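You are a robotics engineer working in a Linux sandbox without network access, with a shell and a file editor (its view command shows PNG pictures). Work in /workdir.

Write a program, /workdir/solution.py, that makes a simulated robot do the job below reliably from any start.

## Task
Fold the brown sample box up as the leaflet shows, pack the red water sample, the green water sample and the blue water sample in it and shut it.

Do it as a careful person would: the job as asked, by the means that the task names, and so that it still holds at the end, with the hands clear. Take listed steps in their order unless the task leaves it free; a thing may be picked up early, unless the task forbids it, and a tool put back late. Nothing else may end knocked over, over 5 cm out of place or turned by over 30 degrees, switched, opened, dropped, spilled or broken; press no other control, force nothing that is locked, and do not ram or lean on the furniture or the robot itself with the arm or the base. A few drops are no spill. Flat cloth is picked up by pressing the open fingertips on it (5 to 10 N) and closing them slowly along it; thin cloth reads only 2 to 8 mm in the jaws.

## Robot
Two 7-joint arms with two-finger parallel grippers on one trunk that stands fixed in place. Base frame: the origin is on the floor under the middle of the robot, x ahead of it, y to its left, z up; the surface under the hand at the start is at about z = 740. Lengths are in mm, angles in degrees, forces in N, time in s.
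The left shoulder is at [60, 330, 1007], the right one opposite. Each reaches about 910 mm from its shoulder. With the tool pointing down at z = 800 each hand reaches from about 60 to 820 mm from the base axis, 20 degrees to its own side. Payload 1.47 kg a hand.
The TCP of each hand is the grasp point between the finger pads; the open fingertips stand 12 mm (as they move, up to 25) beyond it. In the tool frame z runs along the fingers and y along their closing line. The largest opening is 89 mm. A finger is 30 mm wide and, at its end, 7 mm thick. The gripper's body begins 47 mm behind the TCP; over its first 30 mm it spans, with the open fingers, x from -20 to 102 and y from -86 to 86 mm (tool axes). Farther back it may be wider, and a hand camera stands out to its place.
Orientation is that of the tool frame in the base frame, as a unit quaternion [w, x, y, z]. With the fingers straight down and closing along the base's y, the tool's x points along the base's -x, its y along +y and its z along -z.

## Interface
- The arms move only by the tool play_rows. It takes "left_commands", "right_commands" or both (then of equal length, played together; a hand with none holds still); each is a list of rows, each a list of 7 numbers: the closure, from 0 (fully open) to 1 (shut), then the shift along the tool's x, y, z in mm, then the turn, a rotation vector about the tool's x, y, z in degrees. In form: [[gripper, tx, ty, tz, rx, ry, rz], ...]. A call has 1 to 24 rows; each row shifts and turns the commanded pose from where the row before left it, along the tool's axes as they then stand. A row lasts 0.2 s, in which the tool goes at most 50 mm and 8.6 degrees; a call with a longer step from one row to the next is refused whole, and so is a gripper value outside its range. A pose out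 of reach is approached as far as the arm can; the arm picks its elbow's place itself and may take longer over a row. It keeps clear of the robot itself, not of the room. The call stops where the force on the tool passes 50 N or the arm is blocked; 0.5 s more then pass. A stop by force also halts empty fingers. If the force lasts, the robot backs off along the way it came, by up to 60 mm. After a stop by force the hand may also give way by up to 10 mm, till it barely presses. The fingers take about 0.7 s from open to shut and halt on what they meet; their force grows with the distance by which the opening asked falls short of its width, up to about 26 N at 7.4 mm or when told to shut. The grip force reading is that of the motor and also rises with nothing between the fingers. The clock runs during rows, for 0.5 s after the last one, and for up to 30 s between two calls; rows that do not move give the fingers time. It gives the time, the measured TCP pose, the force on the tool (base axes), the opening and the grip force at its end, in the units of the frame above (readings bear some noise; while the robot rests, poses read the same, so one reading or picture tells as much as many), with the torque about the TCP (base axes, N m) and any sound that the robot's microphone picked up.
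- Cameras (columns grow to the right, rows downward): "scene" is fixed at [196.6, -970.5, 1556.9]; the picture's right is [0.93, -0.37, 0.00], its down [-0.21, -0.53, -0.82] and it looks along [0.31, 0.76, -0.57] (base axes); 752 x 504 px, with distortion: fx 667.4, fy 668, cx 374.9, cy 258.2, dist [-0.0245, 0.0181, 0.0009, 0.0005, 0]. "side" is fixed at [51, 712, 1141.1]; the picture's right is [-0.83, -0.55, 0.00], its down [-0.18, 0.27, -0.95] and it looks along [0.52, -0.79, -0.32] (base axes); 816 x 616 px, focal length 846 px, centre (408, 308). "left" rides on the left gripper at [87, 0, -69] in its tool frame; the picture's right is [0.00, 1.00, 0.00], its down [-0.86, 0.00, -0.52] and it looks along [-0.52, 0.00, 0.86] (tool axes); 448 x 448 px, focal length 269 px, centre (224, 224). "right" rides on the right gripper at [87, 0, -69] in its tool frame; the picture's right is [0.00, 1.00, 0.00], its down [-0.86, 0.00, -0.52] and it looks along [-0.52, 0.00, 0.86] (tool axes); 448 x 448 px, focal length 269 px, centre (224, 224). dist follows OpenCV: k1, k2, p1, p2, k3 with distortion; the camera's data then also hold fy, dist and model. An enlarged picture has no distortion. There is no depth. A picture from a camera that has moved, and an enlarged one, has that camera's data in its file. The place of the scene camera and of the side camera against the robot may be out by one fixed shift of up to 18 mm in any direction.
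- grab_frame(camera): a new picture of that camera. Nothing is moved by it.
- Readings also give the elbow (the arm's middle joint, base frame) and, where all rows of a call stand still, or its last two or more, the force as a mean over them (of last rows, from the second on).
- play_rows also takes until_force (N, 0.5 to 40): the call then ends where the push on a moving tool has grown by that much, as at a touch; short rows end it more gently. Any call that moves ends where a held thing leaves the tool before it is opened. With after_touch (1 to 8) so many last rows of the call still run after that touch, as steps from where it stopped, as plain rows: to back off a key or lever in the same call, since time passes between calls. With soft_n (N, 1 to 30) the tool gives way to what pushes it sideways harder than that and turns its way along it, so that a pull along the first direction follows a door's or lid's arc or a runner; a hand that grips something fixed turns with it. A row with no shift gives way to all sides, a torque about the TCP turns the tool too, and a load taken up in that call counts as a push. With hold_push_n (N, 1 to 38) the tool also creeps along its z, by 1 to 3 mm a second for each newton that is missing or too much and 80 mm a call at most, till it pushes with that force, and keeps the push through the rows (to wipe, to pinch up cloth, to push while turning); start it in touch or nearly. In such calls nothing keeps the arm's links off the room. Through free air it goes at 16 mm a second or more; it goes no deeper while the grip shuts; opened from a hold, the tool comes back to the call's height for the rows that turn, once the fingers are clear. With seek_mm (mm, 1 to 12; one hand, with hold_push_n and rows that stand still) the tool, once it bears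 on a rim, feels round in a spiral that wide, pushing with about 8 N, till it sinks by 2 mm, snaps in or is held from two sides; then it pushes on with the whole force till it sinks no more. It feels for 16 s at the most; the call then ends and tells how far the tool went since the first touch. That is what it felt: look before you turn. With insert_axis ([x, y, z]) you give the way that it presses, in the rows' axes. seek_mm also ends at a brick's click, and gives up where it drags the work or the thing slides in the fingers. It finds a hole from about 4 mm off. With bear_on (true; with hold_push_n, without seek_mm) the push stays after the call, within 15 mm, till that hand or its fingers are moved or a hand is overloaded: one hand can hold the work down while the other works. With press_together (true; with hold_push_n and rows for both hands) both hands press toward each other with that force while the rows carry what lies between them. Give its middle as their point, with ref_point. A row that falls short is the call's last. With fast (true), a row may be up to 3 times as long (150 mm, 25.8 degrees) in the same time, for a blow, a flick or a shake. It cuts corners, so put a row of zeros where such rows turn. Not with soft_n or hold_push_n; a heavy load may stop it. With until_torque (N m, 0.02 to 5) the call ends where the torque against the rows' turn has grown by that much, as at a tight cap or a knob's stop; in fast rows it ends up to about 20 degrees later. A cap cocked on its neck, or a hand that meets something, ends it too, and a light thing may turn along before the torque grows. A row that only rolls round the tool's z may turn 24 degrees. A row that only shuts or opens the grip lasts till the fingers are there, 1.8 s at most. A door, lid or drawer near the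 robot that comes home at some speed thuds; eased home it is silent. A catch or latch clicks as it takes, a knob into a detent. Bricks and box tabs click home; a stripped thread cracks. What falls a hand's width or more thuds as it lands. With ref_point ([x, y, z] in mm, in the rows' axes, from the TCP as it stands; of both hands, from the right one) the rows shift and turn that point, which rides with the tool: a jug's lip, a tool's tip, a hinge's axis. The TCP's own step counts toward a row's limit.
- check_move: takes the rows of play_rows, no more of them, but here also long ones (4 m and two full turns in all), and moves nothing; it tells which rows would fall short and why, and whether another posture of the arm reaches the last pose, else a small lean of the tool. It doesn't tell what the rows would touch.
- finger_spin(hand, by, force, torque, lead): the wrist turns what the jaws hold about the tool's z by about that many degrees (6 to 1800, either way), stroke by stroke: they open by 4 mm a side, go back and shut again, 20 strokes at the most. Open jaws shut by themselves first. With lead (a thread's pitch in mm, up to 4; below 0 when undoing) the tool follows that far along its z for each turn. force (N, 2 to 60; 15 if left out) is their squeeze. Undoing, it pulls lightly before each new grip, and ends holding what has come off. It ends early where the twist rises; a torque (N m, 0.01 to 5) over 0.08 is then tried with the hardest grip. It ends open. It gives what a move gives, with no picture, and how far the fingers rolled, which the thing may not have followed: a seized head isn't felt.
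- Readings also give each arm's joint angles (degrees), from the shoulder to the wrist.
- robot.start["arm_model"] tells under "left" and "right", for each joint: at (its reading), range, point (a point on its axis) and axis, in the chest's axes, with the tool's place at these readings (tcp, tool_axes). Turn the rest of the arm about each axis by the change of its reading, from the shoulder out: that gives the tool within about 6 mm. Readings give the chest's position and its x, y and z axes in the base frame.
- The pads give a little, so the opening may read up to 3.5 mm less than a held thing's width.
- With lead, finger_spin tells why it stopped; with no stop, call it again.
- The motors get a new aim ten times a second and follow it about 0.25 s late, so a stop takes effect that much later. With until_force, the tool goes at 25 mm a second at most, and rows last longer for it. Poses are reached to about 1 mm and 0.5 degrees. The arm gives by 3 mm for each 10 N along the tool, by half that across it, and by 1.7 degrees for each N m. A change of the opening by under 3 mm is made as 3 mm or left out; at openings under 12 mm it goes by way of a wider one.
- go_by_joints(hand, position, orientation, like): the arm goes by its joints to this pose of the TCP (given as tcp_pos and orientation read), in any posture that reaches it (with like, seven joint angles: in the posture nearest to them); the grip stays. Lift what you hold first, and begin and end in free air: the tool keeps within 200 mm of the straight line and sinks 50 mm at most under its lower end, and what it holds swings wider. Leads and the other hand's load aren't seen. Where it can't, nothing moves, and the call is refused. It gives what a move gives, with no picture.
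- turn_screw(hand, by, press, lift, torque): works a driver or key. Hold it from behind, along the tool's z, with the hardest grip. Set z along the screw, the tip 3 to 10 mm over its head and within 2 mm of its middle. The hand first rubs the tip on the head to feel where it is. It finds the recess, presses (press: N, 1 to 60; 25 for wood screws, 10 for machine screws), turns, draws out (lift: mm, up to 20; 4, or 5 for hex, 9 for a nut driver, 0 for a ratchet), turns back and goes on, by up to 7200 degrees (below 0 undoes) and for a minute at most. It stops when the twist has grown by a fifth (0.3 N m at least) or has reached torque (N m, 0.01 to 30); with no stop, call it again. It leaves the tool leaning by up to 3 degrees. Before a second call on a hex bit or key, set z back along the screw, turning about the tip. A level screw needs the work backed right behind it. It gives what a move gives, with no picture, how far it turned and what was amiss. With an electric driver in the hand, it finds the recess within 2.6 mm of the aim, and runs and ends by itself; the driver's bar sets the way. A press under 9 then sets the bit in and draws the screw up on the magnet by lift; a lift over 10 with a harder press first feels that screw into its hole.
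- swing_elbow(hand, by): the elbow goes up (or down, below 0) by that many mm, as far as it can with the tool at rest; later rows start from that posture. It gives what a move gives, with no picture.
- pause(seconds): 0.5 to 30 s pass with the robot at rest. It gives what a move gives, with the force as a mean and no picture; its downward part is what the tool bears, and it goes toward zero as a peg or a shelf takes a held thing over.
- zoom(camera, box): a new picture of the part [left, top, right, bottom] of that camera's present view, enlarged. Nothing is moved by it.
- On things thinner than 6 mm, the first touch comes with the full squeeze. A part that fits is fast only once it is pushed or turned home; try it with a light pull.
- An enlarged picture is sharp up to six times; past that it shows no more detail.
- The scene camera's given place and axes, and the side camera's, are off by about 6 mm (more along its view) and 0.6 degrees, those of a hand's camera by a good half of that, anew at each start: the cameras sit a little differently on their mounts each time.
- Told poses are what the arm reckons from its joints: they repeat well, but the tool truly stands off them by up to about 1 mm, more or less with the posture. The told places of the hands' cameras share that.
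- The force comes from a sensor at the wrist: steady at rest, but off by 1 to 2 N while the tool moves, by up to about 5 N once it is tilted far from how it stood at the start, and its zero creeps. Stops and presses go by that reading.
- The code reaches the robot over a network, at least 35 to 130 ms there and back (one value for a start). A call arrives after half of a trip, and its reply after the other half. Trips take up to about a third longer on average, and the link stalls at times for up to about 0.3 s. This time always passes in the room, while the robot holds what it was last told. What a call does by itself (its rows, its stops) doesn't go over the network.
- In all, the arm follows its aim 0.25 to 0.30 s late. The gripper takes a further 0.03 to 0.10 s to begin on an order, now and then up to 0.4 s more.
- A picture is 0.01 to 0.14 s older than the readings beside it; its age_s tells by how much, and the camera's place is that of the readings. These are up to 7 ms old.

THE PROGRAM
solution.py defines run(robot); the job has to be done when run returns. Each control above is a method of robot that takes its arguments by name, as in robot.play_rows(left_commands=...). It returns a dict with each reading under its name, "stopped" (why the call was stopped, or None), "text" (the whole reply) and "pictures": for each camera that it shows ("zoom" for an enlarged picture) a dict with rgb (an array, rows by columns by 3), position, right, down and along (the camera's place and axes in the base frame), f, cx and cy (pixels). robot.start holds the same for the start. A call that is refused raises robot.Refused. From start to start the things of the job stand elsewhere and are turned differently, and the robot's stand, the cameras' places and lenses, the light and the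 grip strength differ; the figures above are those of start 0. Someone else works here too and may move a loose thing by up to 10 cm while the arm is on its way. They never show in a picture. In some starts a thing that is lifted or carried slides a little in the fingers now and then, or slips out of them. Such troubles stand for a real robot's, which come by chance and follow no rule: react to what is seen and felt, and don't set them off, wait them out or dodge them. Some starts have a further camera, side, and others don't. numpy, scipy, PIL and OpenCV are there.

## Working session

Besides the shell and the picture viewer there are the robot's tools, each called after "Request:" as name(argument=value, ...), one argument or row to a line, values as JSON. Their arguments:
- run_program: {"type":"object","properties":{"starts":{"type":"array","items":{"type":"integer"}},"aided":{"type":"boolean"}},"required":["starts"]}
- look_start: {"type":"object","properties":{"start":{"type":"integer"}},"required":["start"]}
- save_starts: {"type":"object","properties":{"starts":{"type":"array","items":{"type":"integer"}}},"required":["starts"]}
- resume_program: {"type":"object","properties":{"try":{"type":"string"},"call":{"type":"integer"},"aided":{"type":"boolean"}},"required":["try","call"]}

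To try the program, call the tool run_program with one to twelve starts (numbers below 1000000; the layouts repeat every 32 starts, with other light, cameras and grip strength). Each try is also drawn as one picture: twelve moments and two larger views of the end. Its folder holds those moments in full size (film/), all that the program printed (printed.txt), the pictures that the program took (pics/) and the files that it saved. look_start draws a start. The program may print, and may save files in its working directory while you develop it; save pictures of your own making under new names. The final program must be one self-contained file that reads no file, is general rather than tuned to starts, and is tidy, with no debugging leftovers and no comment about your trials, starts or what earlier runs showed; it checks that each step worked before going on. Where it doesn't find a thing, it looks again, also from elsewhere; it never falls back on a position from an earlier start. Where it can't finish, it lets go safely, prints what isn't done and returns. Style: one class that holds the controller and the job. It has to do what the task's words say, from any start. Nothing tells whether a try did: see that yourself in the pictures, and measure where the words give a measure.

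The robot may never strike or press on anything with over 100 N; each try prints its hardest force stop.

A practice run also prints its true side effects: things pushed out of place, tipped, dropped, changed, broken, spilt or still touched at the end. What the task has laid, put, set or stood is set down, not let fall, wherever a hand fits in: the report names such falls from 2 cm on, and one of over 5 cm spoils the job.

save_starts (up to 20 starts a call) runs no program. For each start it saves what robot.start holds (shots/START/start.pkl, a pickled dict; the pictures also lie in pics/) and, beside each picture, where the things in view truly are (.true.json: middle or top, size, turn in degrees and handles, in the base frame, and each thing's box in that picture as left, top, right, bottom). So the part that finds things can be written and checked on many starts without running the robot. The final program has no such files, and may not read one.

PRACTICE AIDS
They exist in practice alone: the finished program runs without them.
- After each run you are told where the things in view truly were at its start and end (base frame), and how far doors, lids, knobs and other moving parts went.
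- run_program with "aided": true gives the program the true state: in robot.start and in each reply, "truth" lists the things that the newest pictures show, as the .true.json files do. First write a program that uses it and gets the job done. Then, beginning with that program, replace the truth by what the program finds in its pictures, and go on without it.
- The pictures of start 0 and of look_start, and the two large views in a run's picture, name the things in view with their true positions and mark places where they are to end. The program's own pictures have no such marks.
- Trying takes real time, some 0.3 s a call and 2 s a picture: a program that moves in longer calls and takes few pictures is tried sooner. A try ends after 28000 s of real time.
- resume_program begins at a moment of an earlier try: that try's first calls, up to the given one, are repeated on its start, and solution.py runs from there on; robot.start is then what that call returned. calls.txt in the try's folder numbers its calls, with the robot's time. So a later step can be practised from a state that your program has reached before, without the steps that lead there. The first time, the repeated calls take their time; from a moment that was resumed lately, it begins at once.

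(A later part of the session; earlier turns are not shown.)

```bash
cd /workdir; cat src/00_head.py src/10_arms.py
```

```text
"""Folds the sample box, packs the three water samples and shuts it.

Box frame: origin on the table under the middle of the box's floor, x across the blank, y towards the lid, z up.
Lengths are in mm, angles in degrees, forces in N.
"""
import itertools
import re
from contextlib import contextmanager, suppress
from types import SimpleNamespace

import cv2
import numpy as np
from scipy import ndimage, optimize
from scipy.spatial import distance
from scipy.spatial.transform import Rotation

HANDS = ("left", "right")
SHOULDERS = {"left": (60.0, 330.0), "right": (60.0, -330.0)}
UP = np.array([0.0, 0.0, 1.0])
TABLE = 740.0
FULL_OPEN = 88.9
FINGER_HALF, FINGER_THICK = 15.0, 7.0
HOLD, BITE, SEAT = 28.0, 9.5, 40.0  # forces: holding the blank, catching an edge, seating the tabs
GIVE_ACROSS, GIVE_ALONG = 0.53, 0.3  # mm that a fingertip yields per newton
ROOMY = 10.0  # the gap between the arms from which on they may move at speed

CARD = 2.6
HALF_X, HALF_Y, WALL = 81.5, 66.5, 43.0
EAR_HINGE = 63.3
LID_HALF, LID_HINGE, FLAP_HINGE, FLAP_END = 77.0, 109.6, 232.6, 267.0
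TUCK = 7.0  # how far the flap is pushed beyond its place, for what card and fingers yield
SAMPLE, SAMPLE_LENGTH = 28.0, 75.0
SLOTS = {"red": -45.0, "green": 0.0, "blue": 45.0}
SIDE_GRIP, ANY_GRIP = (0, 180), (0, 90, 180, 270)  # headings of the hand's camera from a held sample's axis
SIDES = {"left": -1, "right": 1}
EARS = [f"{side} {end} ear" for end in ("back", "front") for side in SIDES]
LOCKED = dict.fromkeys(["front wall", "wall top", "inner wall", "left side", "right side", *EARS], 90.0)  # once the tabs are in

# The steps in their order, named after the panel that they move: the angles at which they leave the creases,
# and the least sum of these angles with which the step counts as done.
FOLDS = {
    **{f"{side} side": ({f"{side} side": 88.0}, 74.0) for side in SIDES},
    **{ear: ({ear: 90.0}, 70.0) for ear in EARS},
    "inner wall": ({"wall top": 12.0, "inner wall": 78.0}, 60.0),
    "front wall": ({"front wall": 51.0, "wall top": 12.0, "inner wall": 78.0}, 105.0),
    "wall top": ({"front wall": 90.0, "wall top": 90.0, "inner wall": 90.0}, 230.0),
    **{f"{side} wing": ({f"{side} wing": 94.0}, 72.0) for side in SIDES},
    "flap": ({"flap": 54.0}, 36.0),
    "back wall": ({"back wall": 49.0, "lid": 23.0}, 52.0),
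    "lid": ({"back wall": 88.0, "lid": 94.0}, 173.0),
}

# Places from which the hands look at a spot: how far ahead of it, how far to their own side, and their heading.
VIEWPOINTS = ((-30, 190, 90), (0, 230, 200), (40, 160, 20))


def blank_panels():
    """Each panel's parent, a point on its crease, the way from the crease to its edge, and its outline when flat."""
    def mirrored(half):
        return half + [(-x, y) for x, y in reversed(half)]

    panels = {
        "floor": (None, (0, 0), (1, 0), mirrored([(81.5, -66.5), (81.5, 66.5)])),
        "front wall": ("floor", (0, -66.5), (0, -1), mirrored([(83, -109.6), (83, -66.5)])),
        "wall top": ("front wall", (0, -109.6), (0, -1), mirrored([(79, -116.5), (79, -109.6)])),
        "inner wall": ("wall top", (0, -116.5), (0, -1),
                       mirrored([(28, -158.5), (28, -161.3), (62, -161.3), (62, -158.5), (76, -158.5), (79, -116.5)])),
        "back wall": ("floor", (0, 66.5), (0, 1), mirrored([(81.5, 66.5), (81.5, 109.6)])),
        "lid": ("back wall", (0, 109.6), (0, 1), mirrored([(77, 109.6), (77, 232.6)])),
        "flap": ("lid", (0, 232.6), (0, 1), mirrored([(72, 232.6), (61, 267)])),
    }
    for name, s in (("left", -1), ("right", 1)):
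        for part, parent, crease, out, outline in (
                ("side", "floor", (81.5, 0), (1, 0), [(81.5, -63.3), (124.5, -63.3), (124.5, 63.3), (81.5, 63.3)]),
                ("front ear", name + " side", (103, -63.3), (0, -1),
                 [(84.5, -119.6), (113, -119.6), (123, -100), (123, -63.3), (84.5, -63.3)]),
                ("back ear", name + " side", (103, 63.3), (0, 1),
                 [(84.5, 63.3), (123, 63.3), (123, 94), (113, 113), (84.5, 113)]),
                ("wing", "lid", (77, 186), (1, 0),
                 [(77, 114), (87, 118.5), (97, 128.5), (107.5, 144), (112, 160), (112, 213), (77, 226)])):
            panels[f"{name} {part}"] = (parent, (s * crease[0], crease[1]), (s * out[0], out[1]),
                                        [(s * x, y) for x, y in outline[::s]])
    return panels


def rim_points(panels):
    """Points along the outlines of the flat panels: the panel's number, the point and the way the outline runs."""
    rows = []
    for number, (_, _, _, outline) in enumerate(panels.values()):
        corners = np.array(outline, float)
        for a, b in zip(corners, np.roll(corners, -1, axis=0)):
            length = np.linalg.norm(b - a)
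            count = int(length / 6)
            rows += [(number, *(a + (b - a) * (k + 0.5) / count), 0, *(b - a) / length, 0) for k in range(count)]
    rows = np.array(rows)
    return rows[:, 0].astype(int), rows[:, 1:4], rows[:, 4:7]


def rim_creases(panels):
    """For each rim point, the number of the panel on whose crease it lies; 0 on a cut edge."""
    creases = np.zeros(len(RIM_PANEL), int)
    for number, (parent, crease, out, _) in list(enumerate(panels.values()))[1:]:
        creases[np.isin(RIM_PANEL, (number, NAMES.index(parent))) & (np.abs((RIM_POINT[:, :2] - crease) @ out) < 0.1)] = number
    return creases


def panel_chart(panels):
    """The flat blank, a cell a millimetre with the origin at (300, 300): each cell's panel number, or -1."""
    chart = np.full((600, 600), -1, np.int16)
    for number, (_, _, _, outline) in enumerate(panels.values()):
        cv2.fillPoly(chart, [np.int32(np.round(outline)) + 300], number)
    return chart


PANELS = blank_panels()
NAMES = list(PANELS)
RIM_PANEL, RIM_POINT, RIM_WAY = rim_points(PANELS)
RIM_CREASE, CHART = rim_creases(PANELS), panel_chart(PANELS)
# Points round the coloured parts of a lying sample: its label, and the rim of its cap.
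SAMPLE_POINTS = np.array([*((x, y, z) for x, z in ((-36, 27.5), (18, 27.5), (18, 0.5), (-16, 0.5)) for y in (-13.5, 13.5)),
                          *((37.5, 11 * np.cos(a), 14 + 11 * np.sin(a)) for a in np.arange(12) * np.pi / 6)])
CELL = 4.0
MAP = np.stack(np.meshgrid(np.arange(120, 1040, CELL), np.arange(-600, 600, CELL)), -1)


class Trouble(Exception):
    """A step that could not be completed."""


def vec(*values):
    return np.array(values, float)


def unit(v):
    return np.asarray(v, float) / np.linalg.norm(v)


def sin(angle):
    return np.sin(np.radians(angle))


def cos(angle):
    return np.cos(np.radians(angle))


def wrap(angle):
    return (angle + 180.0) % 360.0 - 180.0


def heading(v):
    return float(np.degrees(np.arctan2(v[1], v[0])))


def level(angle):
    return vec(cos(angle), sin(angle), 0.0)


def turn(rotvec):
    return Rotation.from_rotvec(rotvec, degrees=True).as_matrix()


def turn_of(matrix):
    return Rotation.from_matrix(matrix).as_rotvec(degrees=True)


def tool_axes(spin, lean=(0.0, 0.0, 0.0)):
    """Fingers down with the camera towards the heading `spin`, then the wrist leant along the level vector `lean`."""
    x = level(spin)
    return turn(np.cross(UP, lean)) @ np.column_stack([x, np.cross(-UP, x), -UP])


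def spin_and_lean(axes):
    side = np.cross(UP, -axes[:, 2])
    size = np.linalg.norm(side)
    tilt = side / size * np.degrees(np.arctan2(size, -axes[2, 2])) if size > 1e-9 else np.zeros(3)
    return heading(turn(-tilt) @ axes[:, 0]), np.cross(tilt, UP)


def tip_reach(opening):
    """How far the fingertips stand beyond the TCP: the fingers swing on 55 mm links."""
    return np.sqrt(55.0 ** 2 - (opening / 2 - 9.0) ** 2) - 30.0


def grip_pose(point, axes, opening, towards=None):
    """The pose that brings the middle between the tips to `point`, or the pad's end of the finger lying `towards`."""
    offset = axes[:, 2] * tip_reach(opening)
    if towards is not None:
        offset = offset + axes[:, 1] * np.sign(axes[:, 1] @ towards) * opening / 2
    return point - offset, axes, opening


def hand_balls(opening):
    """Balls (x, y, z, radius) in the tool frame that cover the hand."""
    half, tip = opening / 2, tip_reach(opening)
    balls = [(87, 0, -76, 21), (60, 0, -100, 10), (-50, 0, -112, 27), (0, 0, -66, 22), (0, 0, -135, 42),
             (0, 0, -170, 43), (0, 0, -210, 45), (0, 0, -250, 47)]
    for s in (-1, 1):
        balls += [(x, s * (half + 4), tip - 6, 6) for x in (-9, 0, 9)]
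        balls += [(x, s * (half + 7), tip - back, 8) for x in (-7, 7) for back in (16, 29)]
        balls += [(0, s * (half + 12), tip - 44, 14), (0, s * (half + 26), tip - 59, 13),
                  (0, s * (44 + 0.66 * half), -50 - 0.2 * half, 13), (0, s * 31, -68, 24), (0, s * 22, -102, 33)]
    return np.array(balls, float)


def pick(image, pixels):
    """The image's values at fractional (column, row) places; zero outside it."""
    return ndimage.map_coordinates(image, [pixels[..., 1], pixels[..., 0]], order=1)


def slope_of(image):
    return np.stack(np.gradient(image)[::-1], -1)


def gap_between(a, b):
    a, b = a.reshape(-1, 4), b.reshape(-1, 4)
    return float((distance.cdist(a[:, :3], b[:, :3]) - a[:, 3:] - b[:, 3]).min())


def outside(polygon, points):
    """How far level points lie outside a convex polygon."""
    return vec(*(-cv2.pointPolygonTest(polygon, (float(x), float(y)), True) for x, y in points))


class BoxPacker:
    """The controller of both arms, and the job."""

    def __init__(self, robot):
        self.robot, self.reading, self.model = robot, robot.start, robot.start["arm_model"]
        self.chest = vec(*self.reading["chest position"]), np.array(self.reading["chest axes"], float).T
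        self.aim = {hand: self.pose(hand) for hand in HANDS}
        self.bearing, self.carrier, self.girth, self.shunned = set(), None, 68.0, []
        self.table, self.borders, self.leaflet = TABLE, [], None
        self.mounts = {hand: np.zeros(6) for hand in HANDS}
        self.centre, self.yaw, self.angles = vec(500, 0), 0.0, {}
        self.samples, self.packed, self.unseen = {}, set(), []
        self.todo, self.clicked, self.tab_presses = list(FOLDS), False, 0

    # ---- Arm control. A pose is (TCP, tool axes, opening). ----

    def pose(self, hand):
        w, x, y, z = self.reading[hand + "_orientation"]
        return (vec(*self.reading[hand + "_tcp_pos"]), Rotation.from_quat([x, y, z, w]).as_matrix(),
                float(np.clip(self.reading[hand + "_grip_width"], 0.0, FULL_OPEN)))

    def force(self, hand):
        return vec(*self.reading[hand + "_ft_force"])

    def joints(self, hand):
        return vec(*self.reading[hand + "_joint angles"])

    def resync(self, hand):
        self.aim[hand] = self.pose(hand)[:2] + (self.aim[hand][2],)

    def play(self, tracks, **options):
        """Plays one pose per row for each hand; returns why it was stopped, or None."""
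        count = max(map(len, tracks.values()))
        for first in range(0, count, 24):
            commands = {}
            for hand, track in tracks.items():
                rows = []
                for pose in (list(track) + [track[-1]] * (count - len(track)))[first:first + 24]:
                    point, axes, _ = self.aim[hand]
                    closure = np.clip(1 - pose[2] / FULL_OPEN, 0, 1)
                    rows.append([float(v) for v in (closure, *(axes.T @ (pose[0] - point)), *turn_of(axes.T @ pose[1]))])
                    self.aim[hand] = pose
                commands[hand + "_commands"] = rows
            self.reading = self.robot.play_rows(**commands, **options)
            self.clicked |= bool(re.search(r"^heard.*click", self.reading["text"], re.MULTILINE))
            if self.reading["stopped"]:
                row = re.search(r"row (\d+)", self.reading["stopped"])
                self.rows_done = first + (int(row.group(1)) if row else len(rows))
                for hand, track in tracks.items():
                    self.aim[hand] = self.pose(hand)[:2] + (track[min(self.rows_done, len(track)) - 1][2],)
                return self.reading["stopped"]
        return None

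    def stroke(self, hand, track):
        """Plays a track to its end; card may come and go between the fingers on the way."""
        while True:
            track = self.between(self.aim[hand], track[:1]) + list(track[1:])
            stop = self.play({hand: track})
            if stop is None:
                return
            if "held thing" not in stop:
                raise Trouble(f"the {hand} hand is blocked")
            track = track[min(self.rows_done, len(track) - 1):]

    @staticmethod
    def between(start, goals, step=45.0, degrees=8.0):
        """Rows along straight lines from `start` through the goals."""
        track = []
        for goal in goals:
            shift, rotation = goal[0] - start[0], turn_of(start[1].T @ goal[1])
            count = int(np.ceil(max(np.linalg.norm(shift) / step, np.linalg.norm(rotation) / degrees, 1)))
            for k in np.arange(1, count + 1) / count:
                track.append((start[0] + k * shift, start[1] @ turn(k * rotation), start[2] + k * (goal[2] - start[2])))
            start = goal
        return track

    def move(self, hand, goals, step=45.0):
        self.stroke(hand, self.between(self.aim[hand], goals, step))

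    def shifted(self, hand, shift):
        point, axes, opening = self.aim[hand]
        return point + shift, axes, opening

    def set_opening(self, hand, opening):
        self.play({hand: [self.aim[hand][:2] + (opening,)]})

    def wait(self, seconds):
        self.reading = self.robot.pause(seconds=seconds)

    def touch(self, hand, shift, force=3.0, step=2.0):
        """Moves by up to `shift` until something is felt; tells whether it was."""
        before, way = self.force(hand), unit(shift)
        if self.play({hand: self.between(self.aim[hand], [self.shifted(hand, shift)], step)}, until_force=force) is None:
            return False
        give = GIVE_ALONG if abs(way[2]) > 0.7 else GIVE_ACROSS
        self.aim[hand] = self.shifted(hand, way * give * max(0.0, (before - self.force(hand)) @ way))
        return True

    def give(self, hand):
        """How far a hand that presses down yields per newton."""
        return np.clip((self.pose(hand)[0] - self.aim[hand][0])[2] / max(self.force(hand)[2], 5.0), GIVE_ALONG, GIVE_ACROSS)

    def bear_down(self, hand, force):
        """Presses straight down from just above a surface and keeps pressing."""
        down = [float(v) for v in -self.aim[hand][1][2]]
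        for _ in range(3):
            self.play({hand: [self.aim[hand]] * 5}, hold_push_n=force, bear_on=True, insert_axis=down)
            self.resync(hand)
            self.aim[hand] = self.shifted(hand, -UP * GIVE_ALONG * self.force(hand)[2])
            self.bearing.add(hand)
            if self.force(hand)[2] > 0.7 * force:
                return
        raise Trouble("the holding hand finds nothing to press on")
< truncated lines 337-367 >
...ion @ vec(*model["tcp"]) + shift, rotation @ np.array(model["tool_axes"]).T,
                np.stack(points, 1), np.stack(axes, 1))

    def inverse(self, hand, poses):
        """Elbow-up joint angles for each pose, the joint points, and a margin that is negative out of reach."""
        goal, goal_axes = np.array([p[0] for p in poses]), np.array([p[1] for p in poses])
        model = self.model[hand]
        shoulder = self.chest[0] + self.chest[1] @ model["point"][0]
        sense = np.sign(model["axis"][0][2])
        wrist = goal - 247.0 * goal_axes[:, :, 2] - shoulder
        bearing = np.degrees(np.arctan2(wrist[:, 1], wrist[:, 0]))
        joints = np.tile(vec(0, 10, 0, 110, 0, 60, 0), (len(poses), 1))
        joints[:, 0] = sense * bearing
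        seed_axes = self.forward(hand, joints)[1]
        roll = np.einsum("nij,ni->nj", seed_axes, goal_axes[:, :, 0])
        joints[:, 6] = sense * np.degrees(np.arctan2(roll[:, 1], roll[:, 0]))
        free = [0, 1, 3, 4, 5, 6]
        for _ in range(18):
            tcp, axes, points, joint_axes = self.forward(hand, joints)
            error = np.hstack([goal - tcp, 200 * np.radians(turn_of(goal_axes @ axes.transpose(0, 2, 1)))])
            jacobian = np.concatenate([np.cross(joint_axes, tcp[:, None] - points), 200 * joint_axes], 2)[:, free]
            normal = jacobian @ jacobian.transpose(0, 2, 1) + 100.0 * np.eye(6)
            change = np.degrees(np.linalg.solve(normal, jacobian @ error[:, :, None])[:, :, 0])
            joints[:, free] += change / np.maximum(1, np.abs(change).max(1, keepdims=True) / 25)
        joints[:, 6] = wrap(joints[:, 6])
        limits = np.array(model["range"])
        margin = np.minimum(joints - limits[:, 0], limits[:, 1] - joints).min(1)
        stretch = np.linalg.norm(points[:, 5] - points[:, 1], axis=1)
        margin = np.min([margin, 636.0 - stretch, 8.0 + 0.7 * np.maximum(joints[:, 5], 0.0)], 0)  # a straight wrist may flip
        miss = np.linalg.norm(error, axis=1)
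        return joints, points, np.where(miss > 3, -10 - miss, margin)

    def arm_balls(self, pose, points=None):
        """Balls in the base frame that cover the hand and, given the joint points, the forearm with room to spare."""
        balls = hand_balls(pose[2])
        balls[:, :3] = balls[:, :3] @ pose[1].T + pose[0]
        if points is None:
            return balls
        along = points[3] - points[5]
        bend = points[3] + 77.0 * unit(np.cross(along, np.cross(points[3] - points[1], along)))
        forearm = [*np.linspace(points[5], bend, 6), points[3]]
        return np.vstack([balls, np.column_stack([forearm, np.full(len(forearm), self.girth)])])

    def arm_at(self, hand, pose):
        return self.arm_balls(pose, self.inverse(hand, [pose])[1][0])

    def rate(self, hand, options, obstacles=None):
        """For each option (a list of poses, entered from above): its margin to the arm's limits and to obstacles,
        and the arm's balls over the first pose and at each pose."""
        height = self.headroom()
        options = [[self.raised(option[0], height), *option] for option in options]
        joints, points, margins = self.inverse(hand, [pose for option in options for pose in option])
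        rated, first = [], 0
        for option in options:
            part = slice(first, first + len(option))
            margin = margins[part].min() if np.ptp(joints[part, 6]) < 200 else -10.0
            if any(arm == hand and np.linalg.norm((option[0][0] - point)[:2]) < 25 and np.trace(axes.T @ option[0][1]) > 2.9
                   for arm, point, axes in self.shunned):
                margin = min(margin, 1.0)
            first, balls = part.stop, None
            if margin > 0:
                balls = np.array([self.arm_balls(pose, p) for pose, p in zip(option, points[part])])
                margin = min(margin, self.room_gap(balls.reshape(-1, 4)))
            if obstacles is not None and margin > 0:
                margin = min(margin, 4 * gap_between(balls, obstacles))
            rated.append((margin, balls))
        return rated

    def efforts(self, hand, options):
        """A small cost for turning the wrist from where it is to the start of each option."""
        return 0.02 * np.abs(self.inverse(hand, [option[0] for option in options])[0][:, 6] - self.joints(hand)[6])

    def choose_one(self, options, obstacles=(), costs=0.0):
        """The best option for either hand while the other one rests, or None."""
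        best = None
        for hand, other in (HANDS, HANDS[::-1]):
            rated = self.rate(hand, options, np.vstack([*obstacles, self.arm_at(other, self.rest_pose(other))]))
            for index, ((margin, _), cost) in enumerate(zip(rated, self.efforts(hand, options) + costs)):
                score = min(margin, 20.0) - cost
                if margin > 0 and (best is None or score > best.score):
                    best = SimpleNamespace(score=score, hand=hand, index=index)
        return best

    def beside(self, hand, options, other, pose):
        """The margin of each option of a hand while the other one stands at `pose`."""
        obstacle = self.arm_at(other, pose)
        return [min(margin, gap_between(balls, obstacle), 25.0) if margin > 0 else margin
                for margin, balls in self.rate(hand, options)]

    def choose_pair(self, step):
        """The best way to share a step between a working hand and a holding hand, or None."""
        best, obstacles = None, self.box_balls()
        for worker, holder in (HANDS, HANDS[::-1]):
            works = self.rate(worker, step.options)
            if max(margin for margin, _ in works) <= 0:
                continue
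            costs = self.efforts(holder, step.holds) - [0.2 * opening for (_, _, opening), in step.holds]
            holds = list(zip(self.rate(holder, step.holds, obstacles), costs))
            for index, ((work_margin, work_balls), effort) in enumerate(zip(works, self.efforts(worker, step.options))):
                if work_margin > 0 and step.helps:
                    work_margin = min(work_margin, max(self.beside(holder, step.helps[index], worker, step.options[index][-1])))
                for hold, ((hold_margin, hold_balls), hold_effort) in enumerate(holds):
                    margin, cost = min(work_margin, hold_margin, 30.0), effort + hold_effort
                    if margin > 0 and (best is None or margin - cost > best.score):
                        margin = min(margin, gap_between(work_balls[0], hold_balls[0]),
                                     gap_between(work_balls[:step.held and step.held + 1], hold_balls[1]))
                        if margin > 0 and (best is None or margin - cost > best.score):
                            best = SimpleNamespace(score=margin - cost, margin=margin, worker=worker, index=index,
                                                   holder=holder, hold=hold, balls=np.vstack([work_balls, hold_balls]))
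        return best

    def room_gap(self, balls):
        """How clear the balls are of the leaflet and the table; low fingertips must have the table under them."""
        bottoms = balls[:, 2] - balls[:, 3] - self.table
        return min((self.off_leaflet(balls[:, :3]) - balls[:, 3]).min(), 2 * bottoms[balls[:, 3] > 8].min(),
                   2 * self.on_table(balls[bottoms < 9]).min(initial=999.0))

    # ---- Travel through free air. ----

    def raised(self, pose, height):
        """The pose lifted until no part of the hand is lower than `height` over the table."""
        balls = self.arm_balls(pose)
        lift = self.table + height - (balls[:, 2] - balls[:, 3]).min()
        return pose[0] + UP * max(lift, 0.0), pose[1], pose[2]

    def flight(self, hand, stops):
        """Rows through the stops, the wrist turning the way round that its last joint allows."""
        rolls = self.inverse(hand, stops)[0][:, 6]
        rolls[0] += 360 * np.round((self.joints(hand)[6] - rolls[0]) / 360)
        sense = -np.sign(self.model[hand]["axis"][0][2])
        track = []
        for a, b, roll in zip(stops, stops[1:], np.diff(rolls)):
            (spin, lean), (end_spin, end_lean) = spin_and_lean(a[1]), spin_and_lean(b[1])
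            change = sense * roll + wrap(end_spin - spin - sense * roll)
            rotation = abs(change) + np.linalg.norm(end_lean - lean)
            count = int(np.ceil(max(np.linalg.norm(b[0] - a[0]) / 32.0, rotation / 8.2, 1)))
            for k in np.arange(1, count + 1) / count:
                track.append((a[0] + k * (b[0] - a[0]), tool_axes(spin + k * change, lean + k * (end_lean - lean)), b[2]))
        return track

    def rest_pose(self, hand, like=None):
        side = 1 if hand == "left" else -1
        like = like or self.aim[hand]
        point = vec(300, side * 400, self.table + 280)
        bearing = heading(point[:2] - SHOULDERS[hand])
        spin = bearing + np.clip(wrap(spin_and_lean(like[1])[0] - bearing), -140, 140)
        return point, tool_axes(spin), like[2]

    def lift_off(self, hands, height=None):
        """Lifts the hands straight up."""
        tracks, height = {}, height or self.headroom()
        for hand in hands:
            goal = self.raised(self.aim[hand], height)
            if goal[0][2] > self.aim[hand][0][2] + 1:
                ease = [self.shifted(hand, 12 * UP)] if hand in self.bearing else []
                tracks[hand] = self.between(self.aim[hand], ease + [goal])
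        if tracks:
            self.play(tracks)
            self.bearing -= set(tracks)
            self.settle(tracks)

    def plan_flight(self, goals, height):
        """The shortest roomy way, or else the roomiest: the room that the arms have at each row, and the hands' tracks."""
        ways, best = [], None
        for hand in HANDS:
            start, tracks = self.aim[hand], [[self.aim[hand]]]
            if hand in goals:
                detour = vec(370, -250 * SIDES[hand], self.table + 230), *self.rest_pose(hand, goals[hand])[1:]
                routes = [[], [detour], [(detour[0], *start[1:]), detour]]
                tracks = [[start] + [self.raised(pose, height) for pose in self.flight(hand, [start, *route, goals[hand]])]
                          for route in routes]
            ways.append([])
            for track in tracks:
                balls = map(self.arm_balls, track, self.inverse(hand, track)[1])
                rows = [SimpleNamespace(pose=pose, balls=b, room=self.room_gap(b)) for pose, b in zip(track, balls)]
                ways[-1] += [rows[:1] * delay + rows for delay in ((0, 8, 20) if hand in goals else (0,))]
        for pair in sorted(itertools.product(*ways), key=lambda pair: max(map(len, pair))):
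            pair = [way + way[-1:] * (max(map(len, pair)) - len(way)) for way in pair]
            gaps = vec(*(min(gap_between(a.balls, b.balls), a.room, b.room) for a, b in zip(*pair)))
            if best is None or gaps.min() > best[0].min() + 1:
                best = gaps, {hand: [row.pose for row in way] for hand, way in zip(HANDS, pair) if hand in goals}
            if gaps.min() > ROOMY:
                break
        return best

    def draw_apart(self, hands, height):
        """Eases raised hands away from the other arm until all of them have room to rise and to fly."""
        for _ in range(8):
            poses = {hand: self.raised(self.aim[hand], height) if hand in hands else self.aim[hand] for hand in HANDS}
            balls = {hand: self.arm_at(hand, pose) for hand, pose in poses.items()}
            moves = [(gap_between(*balls.values()) + 2, None, None)]
            for hand, other in (HANDS, HANDS[::-1]):
                if hand in hands and poses[hand][0][2] < self.aim[hand][0][2] + 5:
                    for shift in 25 * vec(UP, *map(level, range(0, 360, 45))):
                        moved = self.arm_at(hand, self.shifted(hand, shift))
                        moves.append((min(gap_between(moved, balls[other]), self.room_gap(moved)), hand, shift))
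            _, hand, shift = max(moves, key=lambda move: move[0])
            if hand is None or moves[0][0] > 2 * ROOMY:
                break
            self.touch(hand, shift, 12.0, 10.0)
            self.settle([hand])
        self.lift_off(hands, height)

    def travel(self, goals, height=None, gentle=False):
        """Brings the hands over their goals, at least `height` above the table all the way; where room is tight they feel their way."""
        height = height or self.headroom()
        goals = {hand: self.raised(goal, height) for hand, goal in goals.items()}
        for _ in range(3):
            self.lift_off(goals, height)
            gaps, tracks = self.plan_flight(goals, height)
            if gaps.min() < min(ROOMY, gaps[-1] - 3):
                self.draw_apart(goals, height)
                gaps, tracks = self.plan_flight(goals, height)
            for tight, rows in itertools.groupby(range(1, len(gaps)), lambda k: gaps[k - 1:k + 2].min() < ROOMY):
                rows = list(rows)
                if tight or gentle:
                    stop = self.play({hand: self.between(self.aim[hand], [track[k] for k in rows], degrees=8.3) for hand, track in tracks.items()},
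                                     **{"until_force": 12.0} if tight else {})
                else:
                    stop = self.play({hand: [track[k] for k in rows[::-2][::-1]] for hand, track in tracks.items()}, fast=True)
                if stop:
                    raise Trouble(stop)
            short = self.settle(goals)
            if not short:
                return
            if not self.untwist(goals):
                self.raise_elbows()
        self.girth += 8.0
        self.shunned += [(hand, *goals[hand][:2]) for hand in short]
        raise Trouble("a hand does not get to its place")

    def raise_elbows(self):
        """The arms let their elbows drift sideways, whereas the plans count on raised ones."""
        for hand in HANDS:
            drift = self.inverse(hand, [self.pose(hand)])[1][0, 3] - self.reading[hand + "_elbow"]
            if np.linalg.norm(drift) > 70 and drift[2] > 5:
                self.reading = self.robot.swing_elbow(hand=hand, by=float(drift[2]))

    def untwist(self, hands):
        """Returns an arm that has wound up its wrist or shoulder to the planned posture; tells whether one had."""
        twisted = [hand for hand in hands if np.abs(self.joints(hand) - self.inverse(hand, [self.pose(hand)])[0][0]).max() > 48]
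        self.lift_off(twisted, self.headroom() + 90)
        for hand in twisted:
            rest = self.rest_pose(hand)
            x, y, z, w = Rotation.from_matrix(rest[1]).as_quat().tolist()
            with suppress(self.robot.Refused):
                self.reading = self.robot.go_by_joints(hand=hand, position=rest[0].tolist(), orientation=[w, x, y, z],
                                                       like=self.inverse(hand, [rest])[0][0].tolist())
            self.resync(hand)
        return bool(twisted)
```

```bash
cd /workdir; sed -n 105,145p src/10_arms.py; sed -n 380,390p src/10_arms.py; cat src/20_box.py src/40_lid.py
```

```text
            self.resync(hand)
            self.aim[hand] = self.shifted(hand, -UP * GIVE_ALONG * self.force(hand)[2])
            self.bearing.add(hand)
            if self.force(hand)[2] > 0.7 * force:
                return
        raise Trouble("the holding hand finds nothing to press on")

    def miss(self, hand):
        """How far a hand is from its aim, a degree counting as two millimetres."""
        (point, axes, _), (aim, aim_axes, _) = self.pose(hand), self.aim[hand]
        return max(np.linalg.norm(point - aim), 2 * np.linalg.norm(turn_of(axes.T @ aim_axes)))

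    def settle(self, hands):
        """At rest in free air the readings show the true commanded pose; returns the hands that have fallen well short."""
        if any(self.miss(hand) > 1.5 for hand in hands):
            self.wait(0.5)
        short = [hand for hand in hands if self.miss(hand) > 4.0]
        for hand in hands:
            if self.miss(hand) > 1.5:
                self.resync(hand)
        return short

    # ---- Kinematics, for choosing how to hold the hands. ----

    def forward(self, hand, joints):
        """TCP, tool axes, joint points and joint axes for a batch of joint angles."""
        model = self.model[hand]
        count = len(joints)
        rotation, shift = np.tile(self.chest[1], (count, 1, 1)), np.tile(self.chest[0], (count, 1))
        points, axes = [], []
        for k in range(7):
            point, axis = vec(*model["point"][k]), unit(model["axis"][k])
            points.append(rotation @ point + shift)
            axes.append(rotation @ axis)
            rotation = rotation @ turn(np.outer(joints[:, k] - model["at"][k], axis))
            shift = points[-1] - rotation @ point
        return (rotation @ vec(*model["tcp"]) + shift, rotation @ np.array(model["tool_axes"]).T,
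                np.stack(points, 1), np.stack(axes, 1))

    def inverse(self, hand, poses):
        """Elbow-up joint angles for each pose, the joint points, and a margin that is negative out of reach."""
        """Returns an arm that has wound up its wrist or shoulder to the planned posture; tells whether one had."""
        twisted = [hand for hand in hands if np.abs(self.joints(hand) - self.inverse(hand, [self.pose(hand)])[0][0]).max() > 48]
        self.lift_off(twisted, self.headroom() + 90)
        for hand in twisted:
            rest = self.rest_pose(hand)
            x, y, z, w = Rotation.from_matrix(rest[1]).as_quat().tolist()
            with suppress(self.robot.Refused):
                self.reading = self.robot.go_by_joints(hand=hand, position=rest[0].tolist(), orientation=[w, x, y, z],
                                                       like=self.inverse(hand, [rest])[0][0].tolist())
            self.resync(hand)
        return bool(twisted)

    # ---- The box as it stands. ----

    def at(self, x, y, z=0.0):
        """A point of the box frame in the base frame."""
        return vec(*self.centre, self.table) + self.way(x, y, z)

    def way(self, x, y, z=0.0):
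        return x * level(self.yaw) + y * level(self.yaw + 90) + z * UP

    def frames(self, angles=None):
        """For each panel, the rotation and shift that take it from the flat blank to its place in the base frame."""
        angles = {**self.angles, **(angles or {})}
        bends = turn([vec(out[1], -out[0], 0) * angles.get(name, 0.0) for name, (_, _, out, _) in PANELS.items()])
        frames = {None: (turn(self.yaw * UP), self.at(0, 0, CARD / 2))}
        for (name, (parent, crease, _, _)), bend in zip(PANELS.items(), bends):
            (rotation, shift), pivot = frames[parent], vec(*crease, 0)
            frames[name] = rotation @ bend, shift + rotation @ (pivot - bend @ pivot)
        return np.array([frames[name][0] for name in PANELS]), np.array([frames[name][1] for name in PANELS])

    def placed(self, panels, points, angles=None):
        """Where points of the numbered panels of the flat blank are now."""
        rotations, shifts = self.frames(angles)
        return np.einsum("nij,...nj->...ni", rotations[panels], points) + shifts[panels]

    def folded(self, name, x, y, angles=None):
        return self.placed([NAMES.index(name)], vec(x, y, 0)[None], angles)[0]

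    def box_balls(self, over=10.0):
        """Small balls along the edges of the panels that stand off the table."""
        points = self.placed(RIM_PANEL, RIM_POINT)
        points = np.vstack([points[points[:, 2] > self.table + over], vec(0, 0, 0)])
        return np.column_stack([points, np.full(len(points), 2.0)])

    def has_side_up(self):
        return any(self.angles.get(f"{side} side", 0.0) > 60 for side in SIDES)

    def headroom(self):
        """A height over the table at which a hand passes over everything on it."""
        return max(70.0, self.placed(RIM_PANEL, RIM_POINT)[:, 2].max() - self.table + 22)

    def outline(self):
        """The corners of the box as seen from above, a convex polygon."""
        return cv2.convexHull(self.placed(RIM_PANEL, RIM_POINT)[:, :2].astype(np.float32))[:, 0]

    @contextmanager
    def supposing(self, place=None, angles=None):
        """For planning: as if the box stood at `place` (x, y, yaw), folded to `angles`."""
        true = self.centre, self.yaw, self.angles, dict(self.samples)
        if place is not None:
            self.centre, self.yaw = vec(*place[:2]), place[2]
        self.angles = {**self.angles, **(angles or {})}
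        try:
            yield
        finally:
            self.centre, self.yaw, self.angles, self.samples = true

    # ---- The lid. The holding hand bears on the middle sample. ----

    def lid_holds(self):
        return self.hold_options([self.at(0, -12, SAMPLE)], self.way(0, -1), (50,), (0,))

    def raise_lid(self):
        """Lifts the lid by a wing, then pushes it over so that it stays upright."""
        out = self.way(0, 1)
        rising = self.stages([(8, 3), (30, 9), (90, 12), (90, 45)], 6.0)
        plans = list(itertools.product(SIDES, (0, 180)))
        flat = self.angles.get("back wall", 0.0) + self.angles.get("lid", 0.0) < 21

        def lift(side, camera):
            track = []
            for back, lid in np.linspace((0, 0), (45, 14), 13):
                point = self.folded(f"{side} wing", SIDES[side] * (LID_HALF + 13), 190, {"back wall": back, "lid": lid})
                track.append(grip_pose(point, tool_axes(self.yaw + 90 + camera, (25 - back - lid) * out), 0.0))
            return track

        def push(camera, back, lid, inset=18.0):
            slope = back + lid
            lean = np.interp(slope, [70, 110], [20, 35])
            face = max(slope, 90 - lean)
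            corner = self.folded("lid", 0, FLAP_HINGE, {"back wall": back, "lid": lid})
            point = corner + (2.0 * sin(face) - inset * cos(face)) * out - (CARD / 2 * cos(face) + inset * sin(face)) * UP
            return grip_pose(point + FINGER_HALF * (cos(lean) * out - sin(lean) * UP), tool_axes(self.yaw + 90 + camera, lean * out), 0.0)

        def work(hand, index):
            track = [push(plans[index][1], *row) for row in rising]
            point, axes, opening = track[0]
            if flat:
                lifted = lift(*plans[index])
                self.set_opening(hand, 0.0)
                self.stroke(hand, lifted[1:])
                self.move(hand, lifted[:4:-1])
                self.set_opening(hand, 36.0)
                self.move(hand, [self.shifted(hand, 55 * UP)], 15.0)
                self.move(hand, [(point + 45 * out + 90 * UP, axes, opening), (point + 40 * out, axes, opening)], 20.0)
            self.move(hand, track[:1], 6.0)
            self.stroke(hand, track[1:])
            self.wait(8.0)
            self.move(hand, track[:-14:-2], 20.0)
            self.move(hand, [self.shifted(hand, 30 * out + 30 * UP)])

        options = []
        for plan in plans:
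            track, (point, axes, opening) = lift(*plan), push(plan[1], *rising[0])
            lifting = [track[0][:2] + (36.0,), *track[4::4]] if flat else []
            options.append([*lifting, (point + 40 * out, axes, opening), *(push(plan[1], *row) for row in rising[::-4])])
        return self.step(options, self.lid_holds(), 14.0, work)

    def clamp_pose(self, camera, back, lid, opening=85.0):
        """The open hand behind the lid: its inner fingertip presses the lid, its outer pad ends behind the back wall."""
        out, slope = self.way(0, 1), back + lid
        hinge = self.folded("lid", 0, LID_HINGE, {"back wall": back})
        along, normal = cos(slope) * out + sin(slope) * UP, sin(slope) * out - cos(slope) * UP
        lean = min(np.interp(slope, [90, 130], [34, 30]), np.degrees(np.arcsin(min(1.0, (14 + 80 * sin(max(slope, 90))) / opening))))
        across = cos(lean) * out - sin(lean) * UP
        clear = CARD / 2 + max(0.0, FINGER_THICK * across @ normal)
        reach = np.interp(slope, [90, 150], [100, 80])
        if slope > 150:
            reach = min(84.0, (self.at(0, HALF_Y + 1.0) - hinge - clear * normal - opening * across) @ out / cos(slope))
        point = hinge + reach * along + clear * normal
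        return grip_pose(point, tool_axes(self.yaw + 90 + camera, lean * out), opening, -out)

    def tuck_pose(self, lid, flap, beyond, lean=8.0):
        """The shut hand in front of the lid, the inner edge of its tip on the flap's outer face or `beyond` it."""
        out, face = self.way(0, 1), 91.0 + lid + flap
        point = self.folded("flap", 0, FLAP_HINGE + 22.0, {"back wall": 91.0, "lid": lid, "flap": flap})
        point = point + (CARD / 2 - beyond) * (sin(face) * out - cos(face) * UP)
        return grip_pose(point - FINGER_HALF * (cos(lean) * out + sin(lean) * UP), tool_axes(self.yaw - 90, -lean * out), 0.0)

    def edge_pose(self, flap, beyond):
        """The shut hand with its side against the flap's edge or `beyond` it; it leans over a flap that still juts out."""
        out, lean = self.way(0, 1), np.interp(flap, [35, 85], [10, -4])
        edge = self.folded("flap", 0, FLAP_END, {"back wall": 91.0, "lid": 68.0, "flap": flap})
        return grip_pose(edge + (beyond - FINGER_HALF) * out - 3 * UP, tool_axes(self.yaw - 90, lean * out), 0.0)

    def tuck_ends(self):
        """The tucking hand's poses well before the flap, and with the flap bent in."""
        point, axes, opening = self.tuck_pose(68, 50, -10)
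        return [(point + self.way(0, -40), axes, opening), self.tuck_pose(68, 102, TUCK)]

    def stand_by(self, hand, retreat):
        """The holding hand lets go and waits before the flap."""
        self.move(hand, retreat + self.tuck_ends()[:1], 25.0)
        self.bearing.discard(hand)
        if self.settle([hand]):
            self.move(hand, self.tuck_ends()[:1])

    def tuck_flap(self, hand, camera):
        """One hand brings the lid down while the other bends the flap in behind the front wall, where it wedges."""
        out, other = self.way(0, 1), HANDS[hand == "left"]
        self.move(other, [self.tuck_pose(68, 50, -10)], 15.0)
        self.stroke(other, [self.tuck_pose(68, flap, beyond) for flap, beyond in np.linspace((52, 0), (102, TUCK), 12)])
        for lid, flap in np.linspace((68, 102), (75.5, 97), 4)[1:]:
            stop = self.play({hand: [self.clamp_pose(camera, 91, lid)], other: [self.tuck_pose(lid, flap, TUCK)]})
            if stop and "held thing" not in stop:
                raise Trouble("the flap does not go in")
        self.move(other, [self.shifted(other, -15 * out + 3 * UP)], 4.0)
        self.move(other, [self.shifted(other, -30 * out + 40 * UP)], 15.0)
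        self.stroke(hand, [self.clamp_pose(camera, 91, lid) for lid in np.linspace(79, 92, 8)])
        self.wait(3.0)
        self.move(hand, [self.shifted(hand, 5 * out + 8 * UP), self.shifted(hand, 10 * out + 70 * UP)], 8.0)

    def shut_lid(self):
        """Pushes the lid over, which brings the back wall upright, and on down until the flap can be tucked in."""
        out, cameras = self.way(0, 1), (90, 270)
        upright, lowered = self.stages([(50, 25), (90, 25), (91, 38)], 5.0), self.stages([(91, 38), (91, 68)], 5.0)

        def work(hand, index):
            self.move(hand, [self.clamp_pose(cameras[index], *row) for row in upright], 15.0)
            self.stand_by(HANDS[hand == "left"], [self.tip_pose(self.at(0, y, z), -out, lean, 0)
                                                  for y, z, lean in ((-15, 40, 50), (-45, 56, 42), (-95, 62, 24))])
            self.stroke(hand, [self.clamp_pose(cameras[index], *row) for row in lowered[1:]])
            self.tuck_flap(hand, cameras[index])

        options = []
        for camera in cameras:
            point, axes, opening = self.clamp_pose(camera, *upright[0])
            options.append([(point + 35 * out, axes, opening),
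                            *(self.clamp_pose(camera, *row) for row in ((70, 25), (91, 38), (91, 92), (91, 55), (91, 68)))])
        return self.step(options, self.lid_holds(), 14.0, work, [[self.tuck_ends()]] * 2, held=3)

    def shut_sprung_lid(self):
        """A lid that has been down before is so bent that its wings would land on the ears, and its flap may be bent back.
        So the shut hand pushes at the lid's crease and opens along the lid; the other backs the box, then creases the flap anew."""
        out, cameras = self.way(0, 1), (90, 270)
        arc = [(WALL * cos(back) + 1, WALL * sin(back) + 2.5, 42, 0) for back in np.linspace(self.angles["back wall"], 92, 4)]
        table = [np.add(arc[0], (22, 6, 0, 0)), *arc, (2.5, 41, 42, 15), (1.5, 36, 38, 40)]
        tracks = [[*(self.pad_pose(lane, *row) for row in self.stages(table, [4, 3, 4, 5])), self.clamp_pose(camera, 91, 68)]
                  for lane, camera in zip(self.lanes(self.at(0, HALF_Y), out), cameras)]
        creasing = [self.edge_pose(*row) for row in self.stages([(35, -20), (35, 4), (60, 7), (85, 7)], [5, 4])]

        def work(hand, index):
            other = HANDS[hand == "left"]
            self.move(other, [self.shifted(other, 9 * UP), self.shifted(other, 9 * UP + 9 * out)], 4.0)
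            self.move(hand, tracks[index], 4.0)
            if self.miss(hand) > 7:
                raise Trouble("the lid is caught")
            self.stand_by(other, [self.tip_pose(self.at(0, -115, 25), -out, 30, 0)])
            self.move(other, creasing, 10.0)
            self.wait(6.0)
            self.move(other, [self.edge_pose(85, -25), self.tuck_ends()[0]], 12.0)
            self.tuck_flap(hand, cameras[index])

        options = [[track[0], track[-8], self.clamp_pose(camera, 91, 92), track[-1]] for track, camera in zip(tracks, cameras)]
        holds = self.hold_options([self.at(0, -HALF_Y - 37)], -out, (30,), (0,))
        return self.step(options, holds, 8.0, work, [[self.tuck_ends() + creasing[::-5]]] * 2)
```

```bash
cd /workdir; cat src/50_samples.py src/60_place.py
```

```text
    # ---- The samples. ----

    def loose_samples(self):
        return [colour for colour in SLOTS if colour not in self.packed]

    def sample_balls(self, colours):
        return np.array([(*(self.samples[colour][0] + k * level(self.samples[colour][1])[:2]), self.table + SAMPLE / 2, 16.0)
                         for colour in colours for k in (-23, 0, 23)]).reshape(-1, 4)

    def holding(self, grip, centre, angle, floor=0.0, opening=None):
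        """The pose in which the hand has a lying sample in the given grip: (camera's heading from its axis, lean)."""
        camera, lean = grip
        width = SAMPLE_LENGTH if camera % 180 else SAMPLE
        axes = tool_axes(angle + camera, -lean * level(angle + camera))
        depth = (SAMPLE / 2 - max(9.0, 5 + FINGER_HALF * sin(lean))) / cos(lean)
        point = grip_pose(vec(*centre, self.table + floor + SAMPLE / 2) + depth * axes[:, 2], axes, width)[0]
        return point, axes, width if opening is None else min(width + opening, FULL_OPEN)

    def choose_carry(self, colour, places, cameras):
        """The best hand, grip and jaw opening to take a sample to one of the places (centre, heading, floor), or None."""
        obstacles = np.vstack([self.box_balls(), self.sample_balls(set(SLOTS) - {colour})])
        for gap, margin in ((24.0, 2.5), (12.0, 2.5), (8.0, 6.0)):
            plans = list(itertools.product(itertools.product(cameras, (0, 20, 35)), range(len(places))))
            options = [[*(self.holding(grip, *self.samples[colour], opening=more) for more in (gap, 0.0)), self.holding(grip, *places[k])]
                       for grip, k in plans]
            choice = self.choose_one(options, [obstacles - (0, 0, 0, margin)],
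                                     [0.15 * lean + 4 * (camera % 180 > 0) + 0.2 * k for (camera, lean), k in plans])
            if choice:
                grip, k = plans[choice.index]
                return choice.hand, grip, gap, places[k]
        return None

    def carry(self, colour, places, cameras=SIDE_GRIP):
        """Takes a sample, after a close look at it, and sets it down on one of the places; tells whether it arrived."""
        for _ in range(4):
            plan = self.choose_carry(colour, places, cameras)
            if plan is None:
                return False
            hand, grip, gap, place = plan
            other = HANDS[hand == "left"]
            centre, angle = self.samples[colour]
            self.travel({hand: self.holding(grip, centre, angle, opening=30.0), other: self.rest_pose(other)}, self.headroom() + 15)
            sighting = self.sight_sample([self.view(hand)], colour)
            if sighting is None:
                self.find_samples([colour])
                continue
            self.samples[colour] = sighting[0], angle + wrap(2 * (sighting[1] - angle)) / 2
            if np.linalg.norm(self.samples[colour][0] - centre) < 12 and abs(self.samples[colour][1] - angle) < 15:
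                break
        else:
            raise Trouble(f"the {colour} sample cannot be seen from close by")
        pick, put = self.holding(grip, *self.samples[colour], opening=gap), self.holding(grip, *place, opening=-8.0)
        self.move(hand, [self.raised(pick, self.headroom())])
        self.move(hand, [pick], 15.0)
        self.set_opening(hand, put[2])
        if self.pose(hand)[2] < put[2] + 3:
            raise Trouble(f"the {colour} sample is not between the fingers")
        self.carrier = hand
        if not self.set_down(hand, put):
            self.set_down(hand, pick[:2] + put[2:])
            raise Trouble(f"something is in the way of the {colour} sample")
        self.samples[colour] = vec(*place[0]), place[1]
        return True

    def set_down(self, hand, pose):
        """Brings what the hand holds to the pose and lets it go on touch; tells whether it got down so far."""
        self.travel({hand: pose}, self.headroom() - 8, gentle=True)
        if self.pose(hand)[2] < pose[2] + 3:
            raise Trouble("the sample has slipped out")
        if not self.touch(hand, pose[0] - self.aim[hand][0] + 12 * UP, 6.0, 10.0):
            self.touch(hand, -16 * UP, 3.0)
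        if self.aim[hand][0][2] > pose[0][2] + 25:
            return False
        self.set_opening(hand, pose[2] + 15)
        self.carrier = None
        self.lift_off([hand])
        return True

    def parking_places(self, colour, path):
        """Places on free table to which a hand can take a sample, clear of the box on its path and of the work on it; or None."""
        with self.supposing(path[-1], dict.fromkeys(PANELS, 0.0)):
            elbow_room = [self.at(x, y)[:2] for x in (-165, 165) for y in (-50, 220)] + [self.at(0, y)[:2] for y in (-200, 320)]
            keep_out = cv2.convexHull(np.float32([*self.outline(), *elbow_room]))[:, 0]
        spots = MAP[::5, ::5].reshape(-1, 2)
        spots = spots[(self.on_table(spots) > 42) & (spots[:, 0] > 230)]
        gaps = distance.cdist(spots, [self.samples[other][0] for other in SLOTS])
        others = np.delete(gaps, list(SLOTS).index(colour), 1).min(1)
        free = (others > 85) & (outside(self.swept(path), spots) > 48) & (self.off_leaflet(self.on_top(spots)) > 60)
        room = np.min([outside(keep_out, spots), others - 50, self.on_table(spots)], 0)
        scores = np.minimum(room, 70) - 0.02 * np.linalg.norm(spots - self.samples[colour][0], axis=1)
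        best = []
        for shoulder, limit in itertools.product(SHOULDERS.values(), (620, 700, 780)):
            reach = np.linalg.norm(spots - shoulder, axis=1)
            score = np.where(free & (room > 0) & (260 < reach) & (reach < limit), scores - 0.2 * np.maximum(reach - 660, 0), -np.inf)
            best.append((score.max(), *spots[np.argmax(score)], heading(spots[np.argmax(score)] - shoulder)))
        for score, x, y, bearing in sorted(set(best), reverse=True):
            places = [(vec(x, y), bearing + angle, 0.0) for angle in (0, 180, 90, 270)]
            if np.isfinite(score) and self.choose_carry(colour, places, ANY_GRIP):
                return places
        return None

    def park(self, colour, path):
        places = self.parking_places(colour, path)
        if not (places and self.carry(colour, places, ANY_GRIP)):
            raise Trouble(f"the {colour} sample cannot be laid aside")

    def can_park(self, colours, path):
        with self.supposing():
            for colour in colours:
                places = self.parking_places(colour, path)
                if places is None:
                    return False
                self.samples[colour] = places[0][:2]
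        return True

    def slots(self, colour):
        """A sample's place in the box, lengthwise from front to back and either way round: (centre, heading, floor)."""
        return [(self.at(SLOTS[colour], 4)[:2], self.yaw + end, CARD) for end in (90, -90)]

    def in_slot(self, colour):
        centre, angle = self.samples[colour]
        across, along = turn(-self.yaw * UP)[:2, :2] @ (centre - self.centre)
        return colour not in self.unseen and abs(across - SLOTS[colour]) < 14 and abs(along - 4) < 22 and abs(cos(angle - self.yaw)) < sin(15)

    def pack(self, colour):
        """Lays a sample into the box, by way of another place if no hand can do so directly."""
        if not self.carry(colour, self.slots(colour)):
            self.park(colour, [None])
            if not self.carry(colour, self.slots(colour)):
                raise Trouble(f"the {colour} sample cannot be brought to the box")

    # ---- Where the box should stand, so that both hands can work on it. ----

    def ease(self, index, place=None):
        """The margin with which the hands could do a step of those to do, with the box at `place`."""
        with self.supposing(place, {panel: angle for name in self.todo[:index] for panel, angle in FOLDS[name][0].items()}):
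            choice = self.choose_pair(self.step_for(self.todo[index]))
        return choice.margin if choice else 0.0

    def steps_doable(self, place, margin, first=0):
        return next((k for k in range(first, len(self.todo)) if self.ease(k, place) <= margin), len(self.todo))

    def standing_room(self, place):
        """How far the box's floor lies within the table's edges, and its outline before the leaflet."""
        with self.supposing(place):
            floor = [self.at(x, y) for x in (-HALF_X, HALF_X) for y in (-HALF_Y, HALF_Y)]
            outline = self.outline()
        return vec(self.on_table(floor).min(), self.off_leaflet(self.on_top(outline)).min())

    def swept(self, path):
        """The convex polygon that the box covers on its way along the path."""
        corners = []
        for place in path:
            with self.supposing(place):
                corners.append(self.outline())
        return cv2.convexHull(np.vstack(corners))[:, 0]

    def in_the_way(self, path):
        """The samples on the table that the box would meet on the path."""
        loose = self.loose_samples()
        gaps = np.full(3 * len(loose), np.inf)
        for place in path[1:]:
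            gaps = np.minimum(gaps, outside(self.swept([place]), self.sample_balls(loose)[:, :2]))
        now = outside(self.outline(), self.sample_balls(loose)[:, :2])
        return [colour for colour, near in zip(loose, (gaps < np.minimum(now - 2, 20)).reshape(-1, 3)) if near.any()]

    def drag_tracks(self, path, sides=SIDES):
        """The ways in which a hand can have the box by a standing side all along the path."""
        def grip(side, camera, place, height=16.0, opening=0.0):
            with self.supposing(place):
                return grip_pose(self.at(SIDES[side] * HALF_X, 0, height), tool_axes(self.yaw + camera), 0.0)[:2] + (opening,)

        tracks, lid, opening = [], self.box_balls(over=75.0), 22.0 if self.packed else 50.0
        for side, camera in itertools.product(sides, (90, 270)):
            descent = np.array([self.arm_balls(grip(side, camera, None, height, opening)) for height in range(16, 180, 20)])
            if self.angles.get(f"{side} side", 0.0) > 60 and gap_between(descent, lid) > 4:
                tracks.append([grip(side, camera, path[0], opening=opening), *(grip(side, camera, place) for place in path)])
        return tracks

    def drag_path(self, goal):
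        """A path on which the box can be slid to the goal: turning first, meanwhile or last; or None."""
        start = vec(*self.centre, self.yaw)
        goal = vec(*goal[:2], self.yaw + wrap(goal[2] - self.yaw))
        least, paths = np.minimum(self.standing_room(start) - 3, 10), []
        for corner in ((start + goal) / 2, vec(*goal[:2], start[2]), vec(*start[:2], goal[2])):
            path = self.stages([start, corner, goal], [12, 12, 4])
            if all((self.standing_room(place) > least).all() for place in path[::2]):
                paths.append((len(self.in_the_way(path[::-3][::-1])), len(paths), path))
        for _, _, path in sorted(paths):
            if self.choose_one(self.drag_tracks([path[0], *path[::-5][::-1]])) and self.can_park(self.in_the_way(path), path):
                return path
        return None

    def better_place(self):
        """The path to a place at which more of the next steps can be done than here, as many as possible; or None."""
        ranked = []
        for place in itertools.product(range(380, 621, 30), range(-210, 151, 30), range(-180, 180, 30)):
            swing = abs(wrap(place[2] - self.yaw))
            if swing < 135 and (self.standing_room(place) > (15, 20)).all():
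                crowd = len(self.in_the_way([None, place]))
                ranked.append((np.linalg.norm(place[:2] - self.centre) / 60 + swing / 30 + 2 * crowd, place))
        best, most, hard = None, self.steps_doable(None, 2.0), []
        for _, place in sorted(ranked):
            if most == len(self.todo):
                break
            failed = next((k for k in dict.fromkeys([*hard, *range(most, -1, -1)]) if self.ease(k, place) <= 5.0), None)
            if failed is not None:
                hard = [failed] + [k for k in hard if k != failed][:2]
            elif path := self.drag_path(place):
                best, most = path, self.steps_doable(place, 5.0, most + 1)
        return best

    def drag(self, path, sides=SIDES):
        """Clears the way, takes the box by a standing side and slides it along the path. The side is left upright."""
        for colour in self.in_the_way(path):
            self.park(colour, path)
        tracks = self.drag_tracks(path, sides)
        choice = self.choose_one(tracks)
        if choice is None:
            raise Trouble("no hand can slide the box")
        hand, other, before = choice.hand, HANDS[choice.hand == "left"], vec(*self.centre, self.yaw)
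        self.hover({hand: tracks[choice.index][0], other: self.rest_pose(other)}, [hand])
        track = self.drag_tracks(path + np.linspace(vec(*self.centre, self.yaw) - before, 0, len(path)), sides)[choice.index]
        self.move(hand, track[:1], 15.0)
        self.set_opening(hand, 0.0)
        self.stroke(hand, track[2:])
        self.wait(8.0)
        self.set_opening(hand, track[0][2])
        self.centre, self.yaw = path[-1][:2], path[-1][2]
        self.lift_off([hand])

    def square_sides(self):
        """Holds each side upright for a while: on a side that leans out, the ear stands in the inner wall's way."""
        for side in SIDES:
            path = np.tile((*self.centre, self.yaw), (2, 1))
            if self.choose_one(self.drag_tracks(path, [side])):
                self.drag(path, [side])
```

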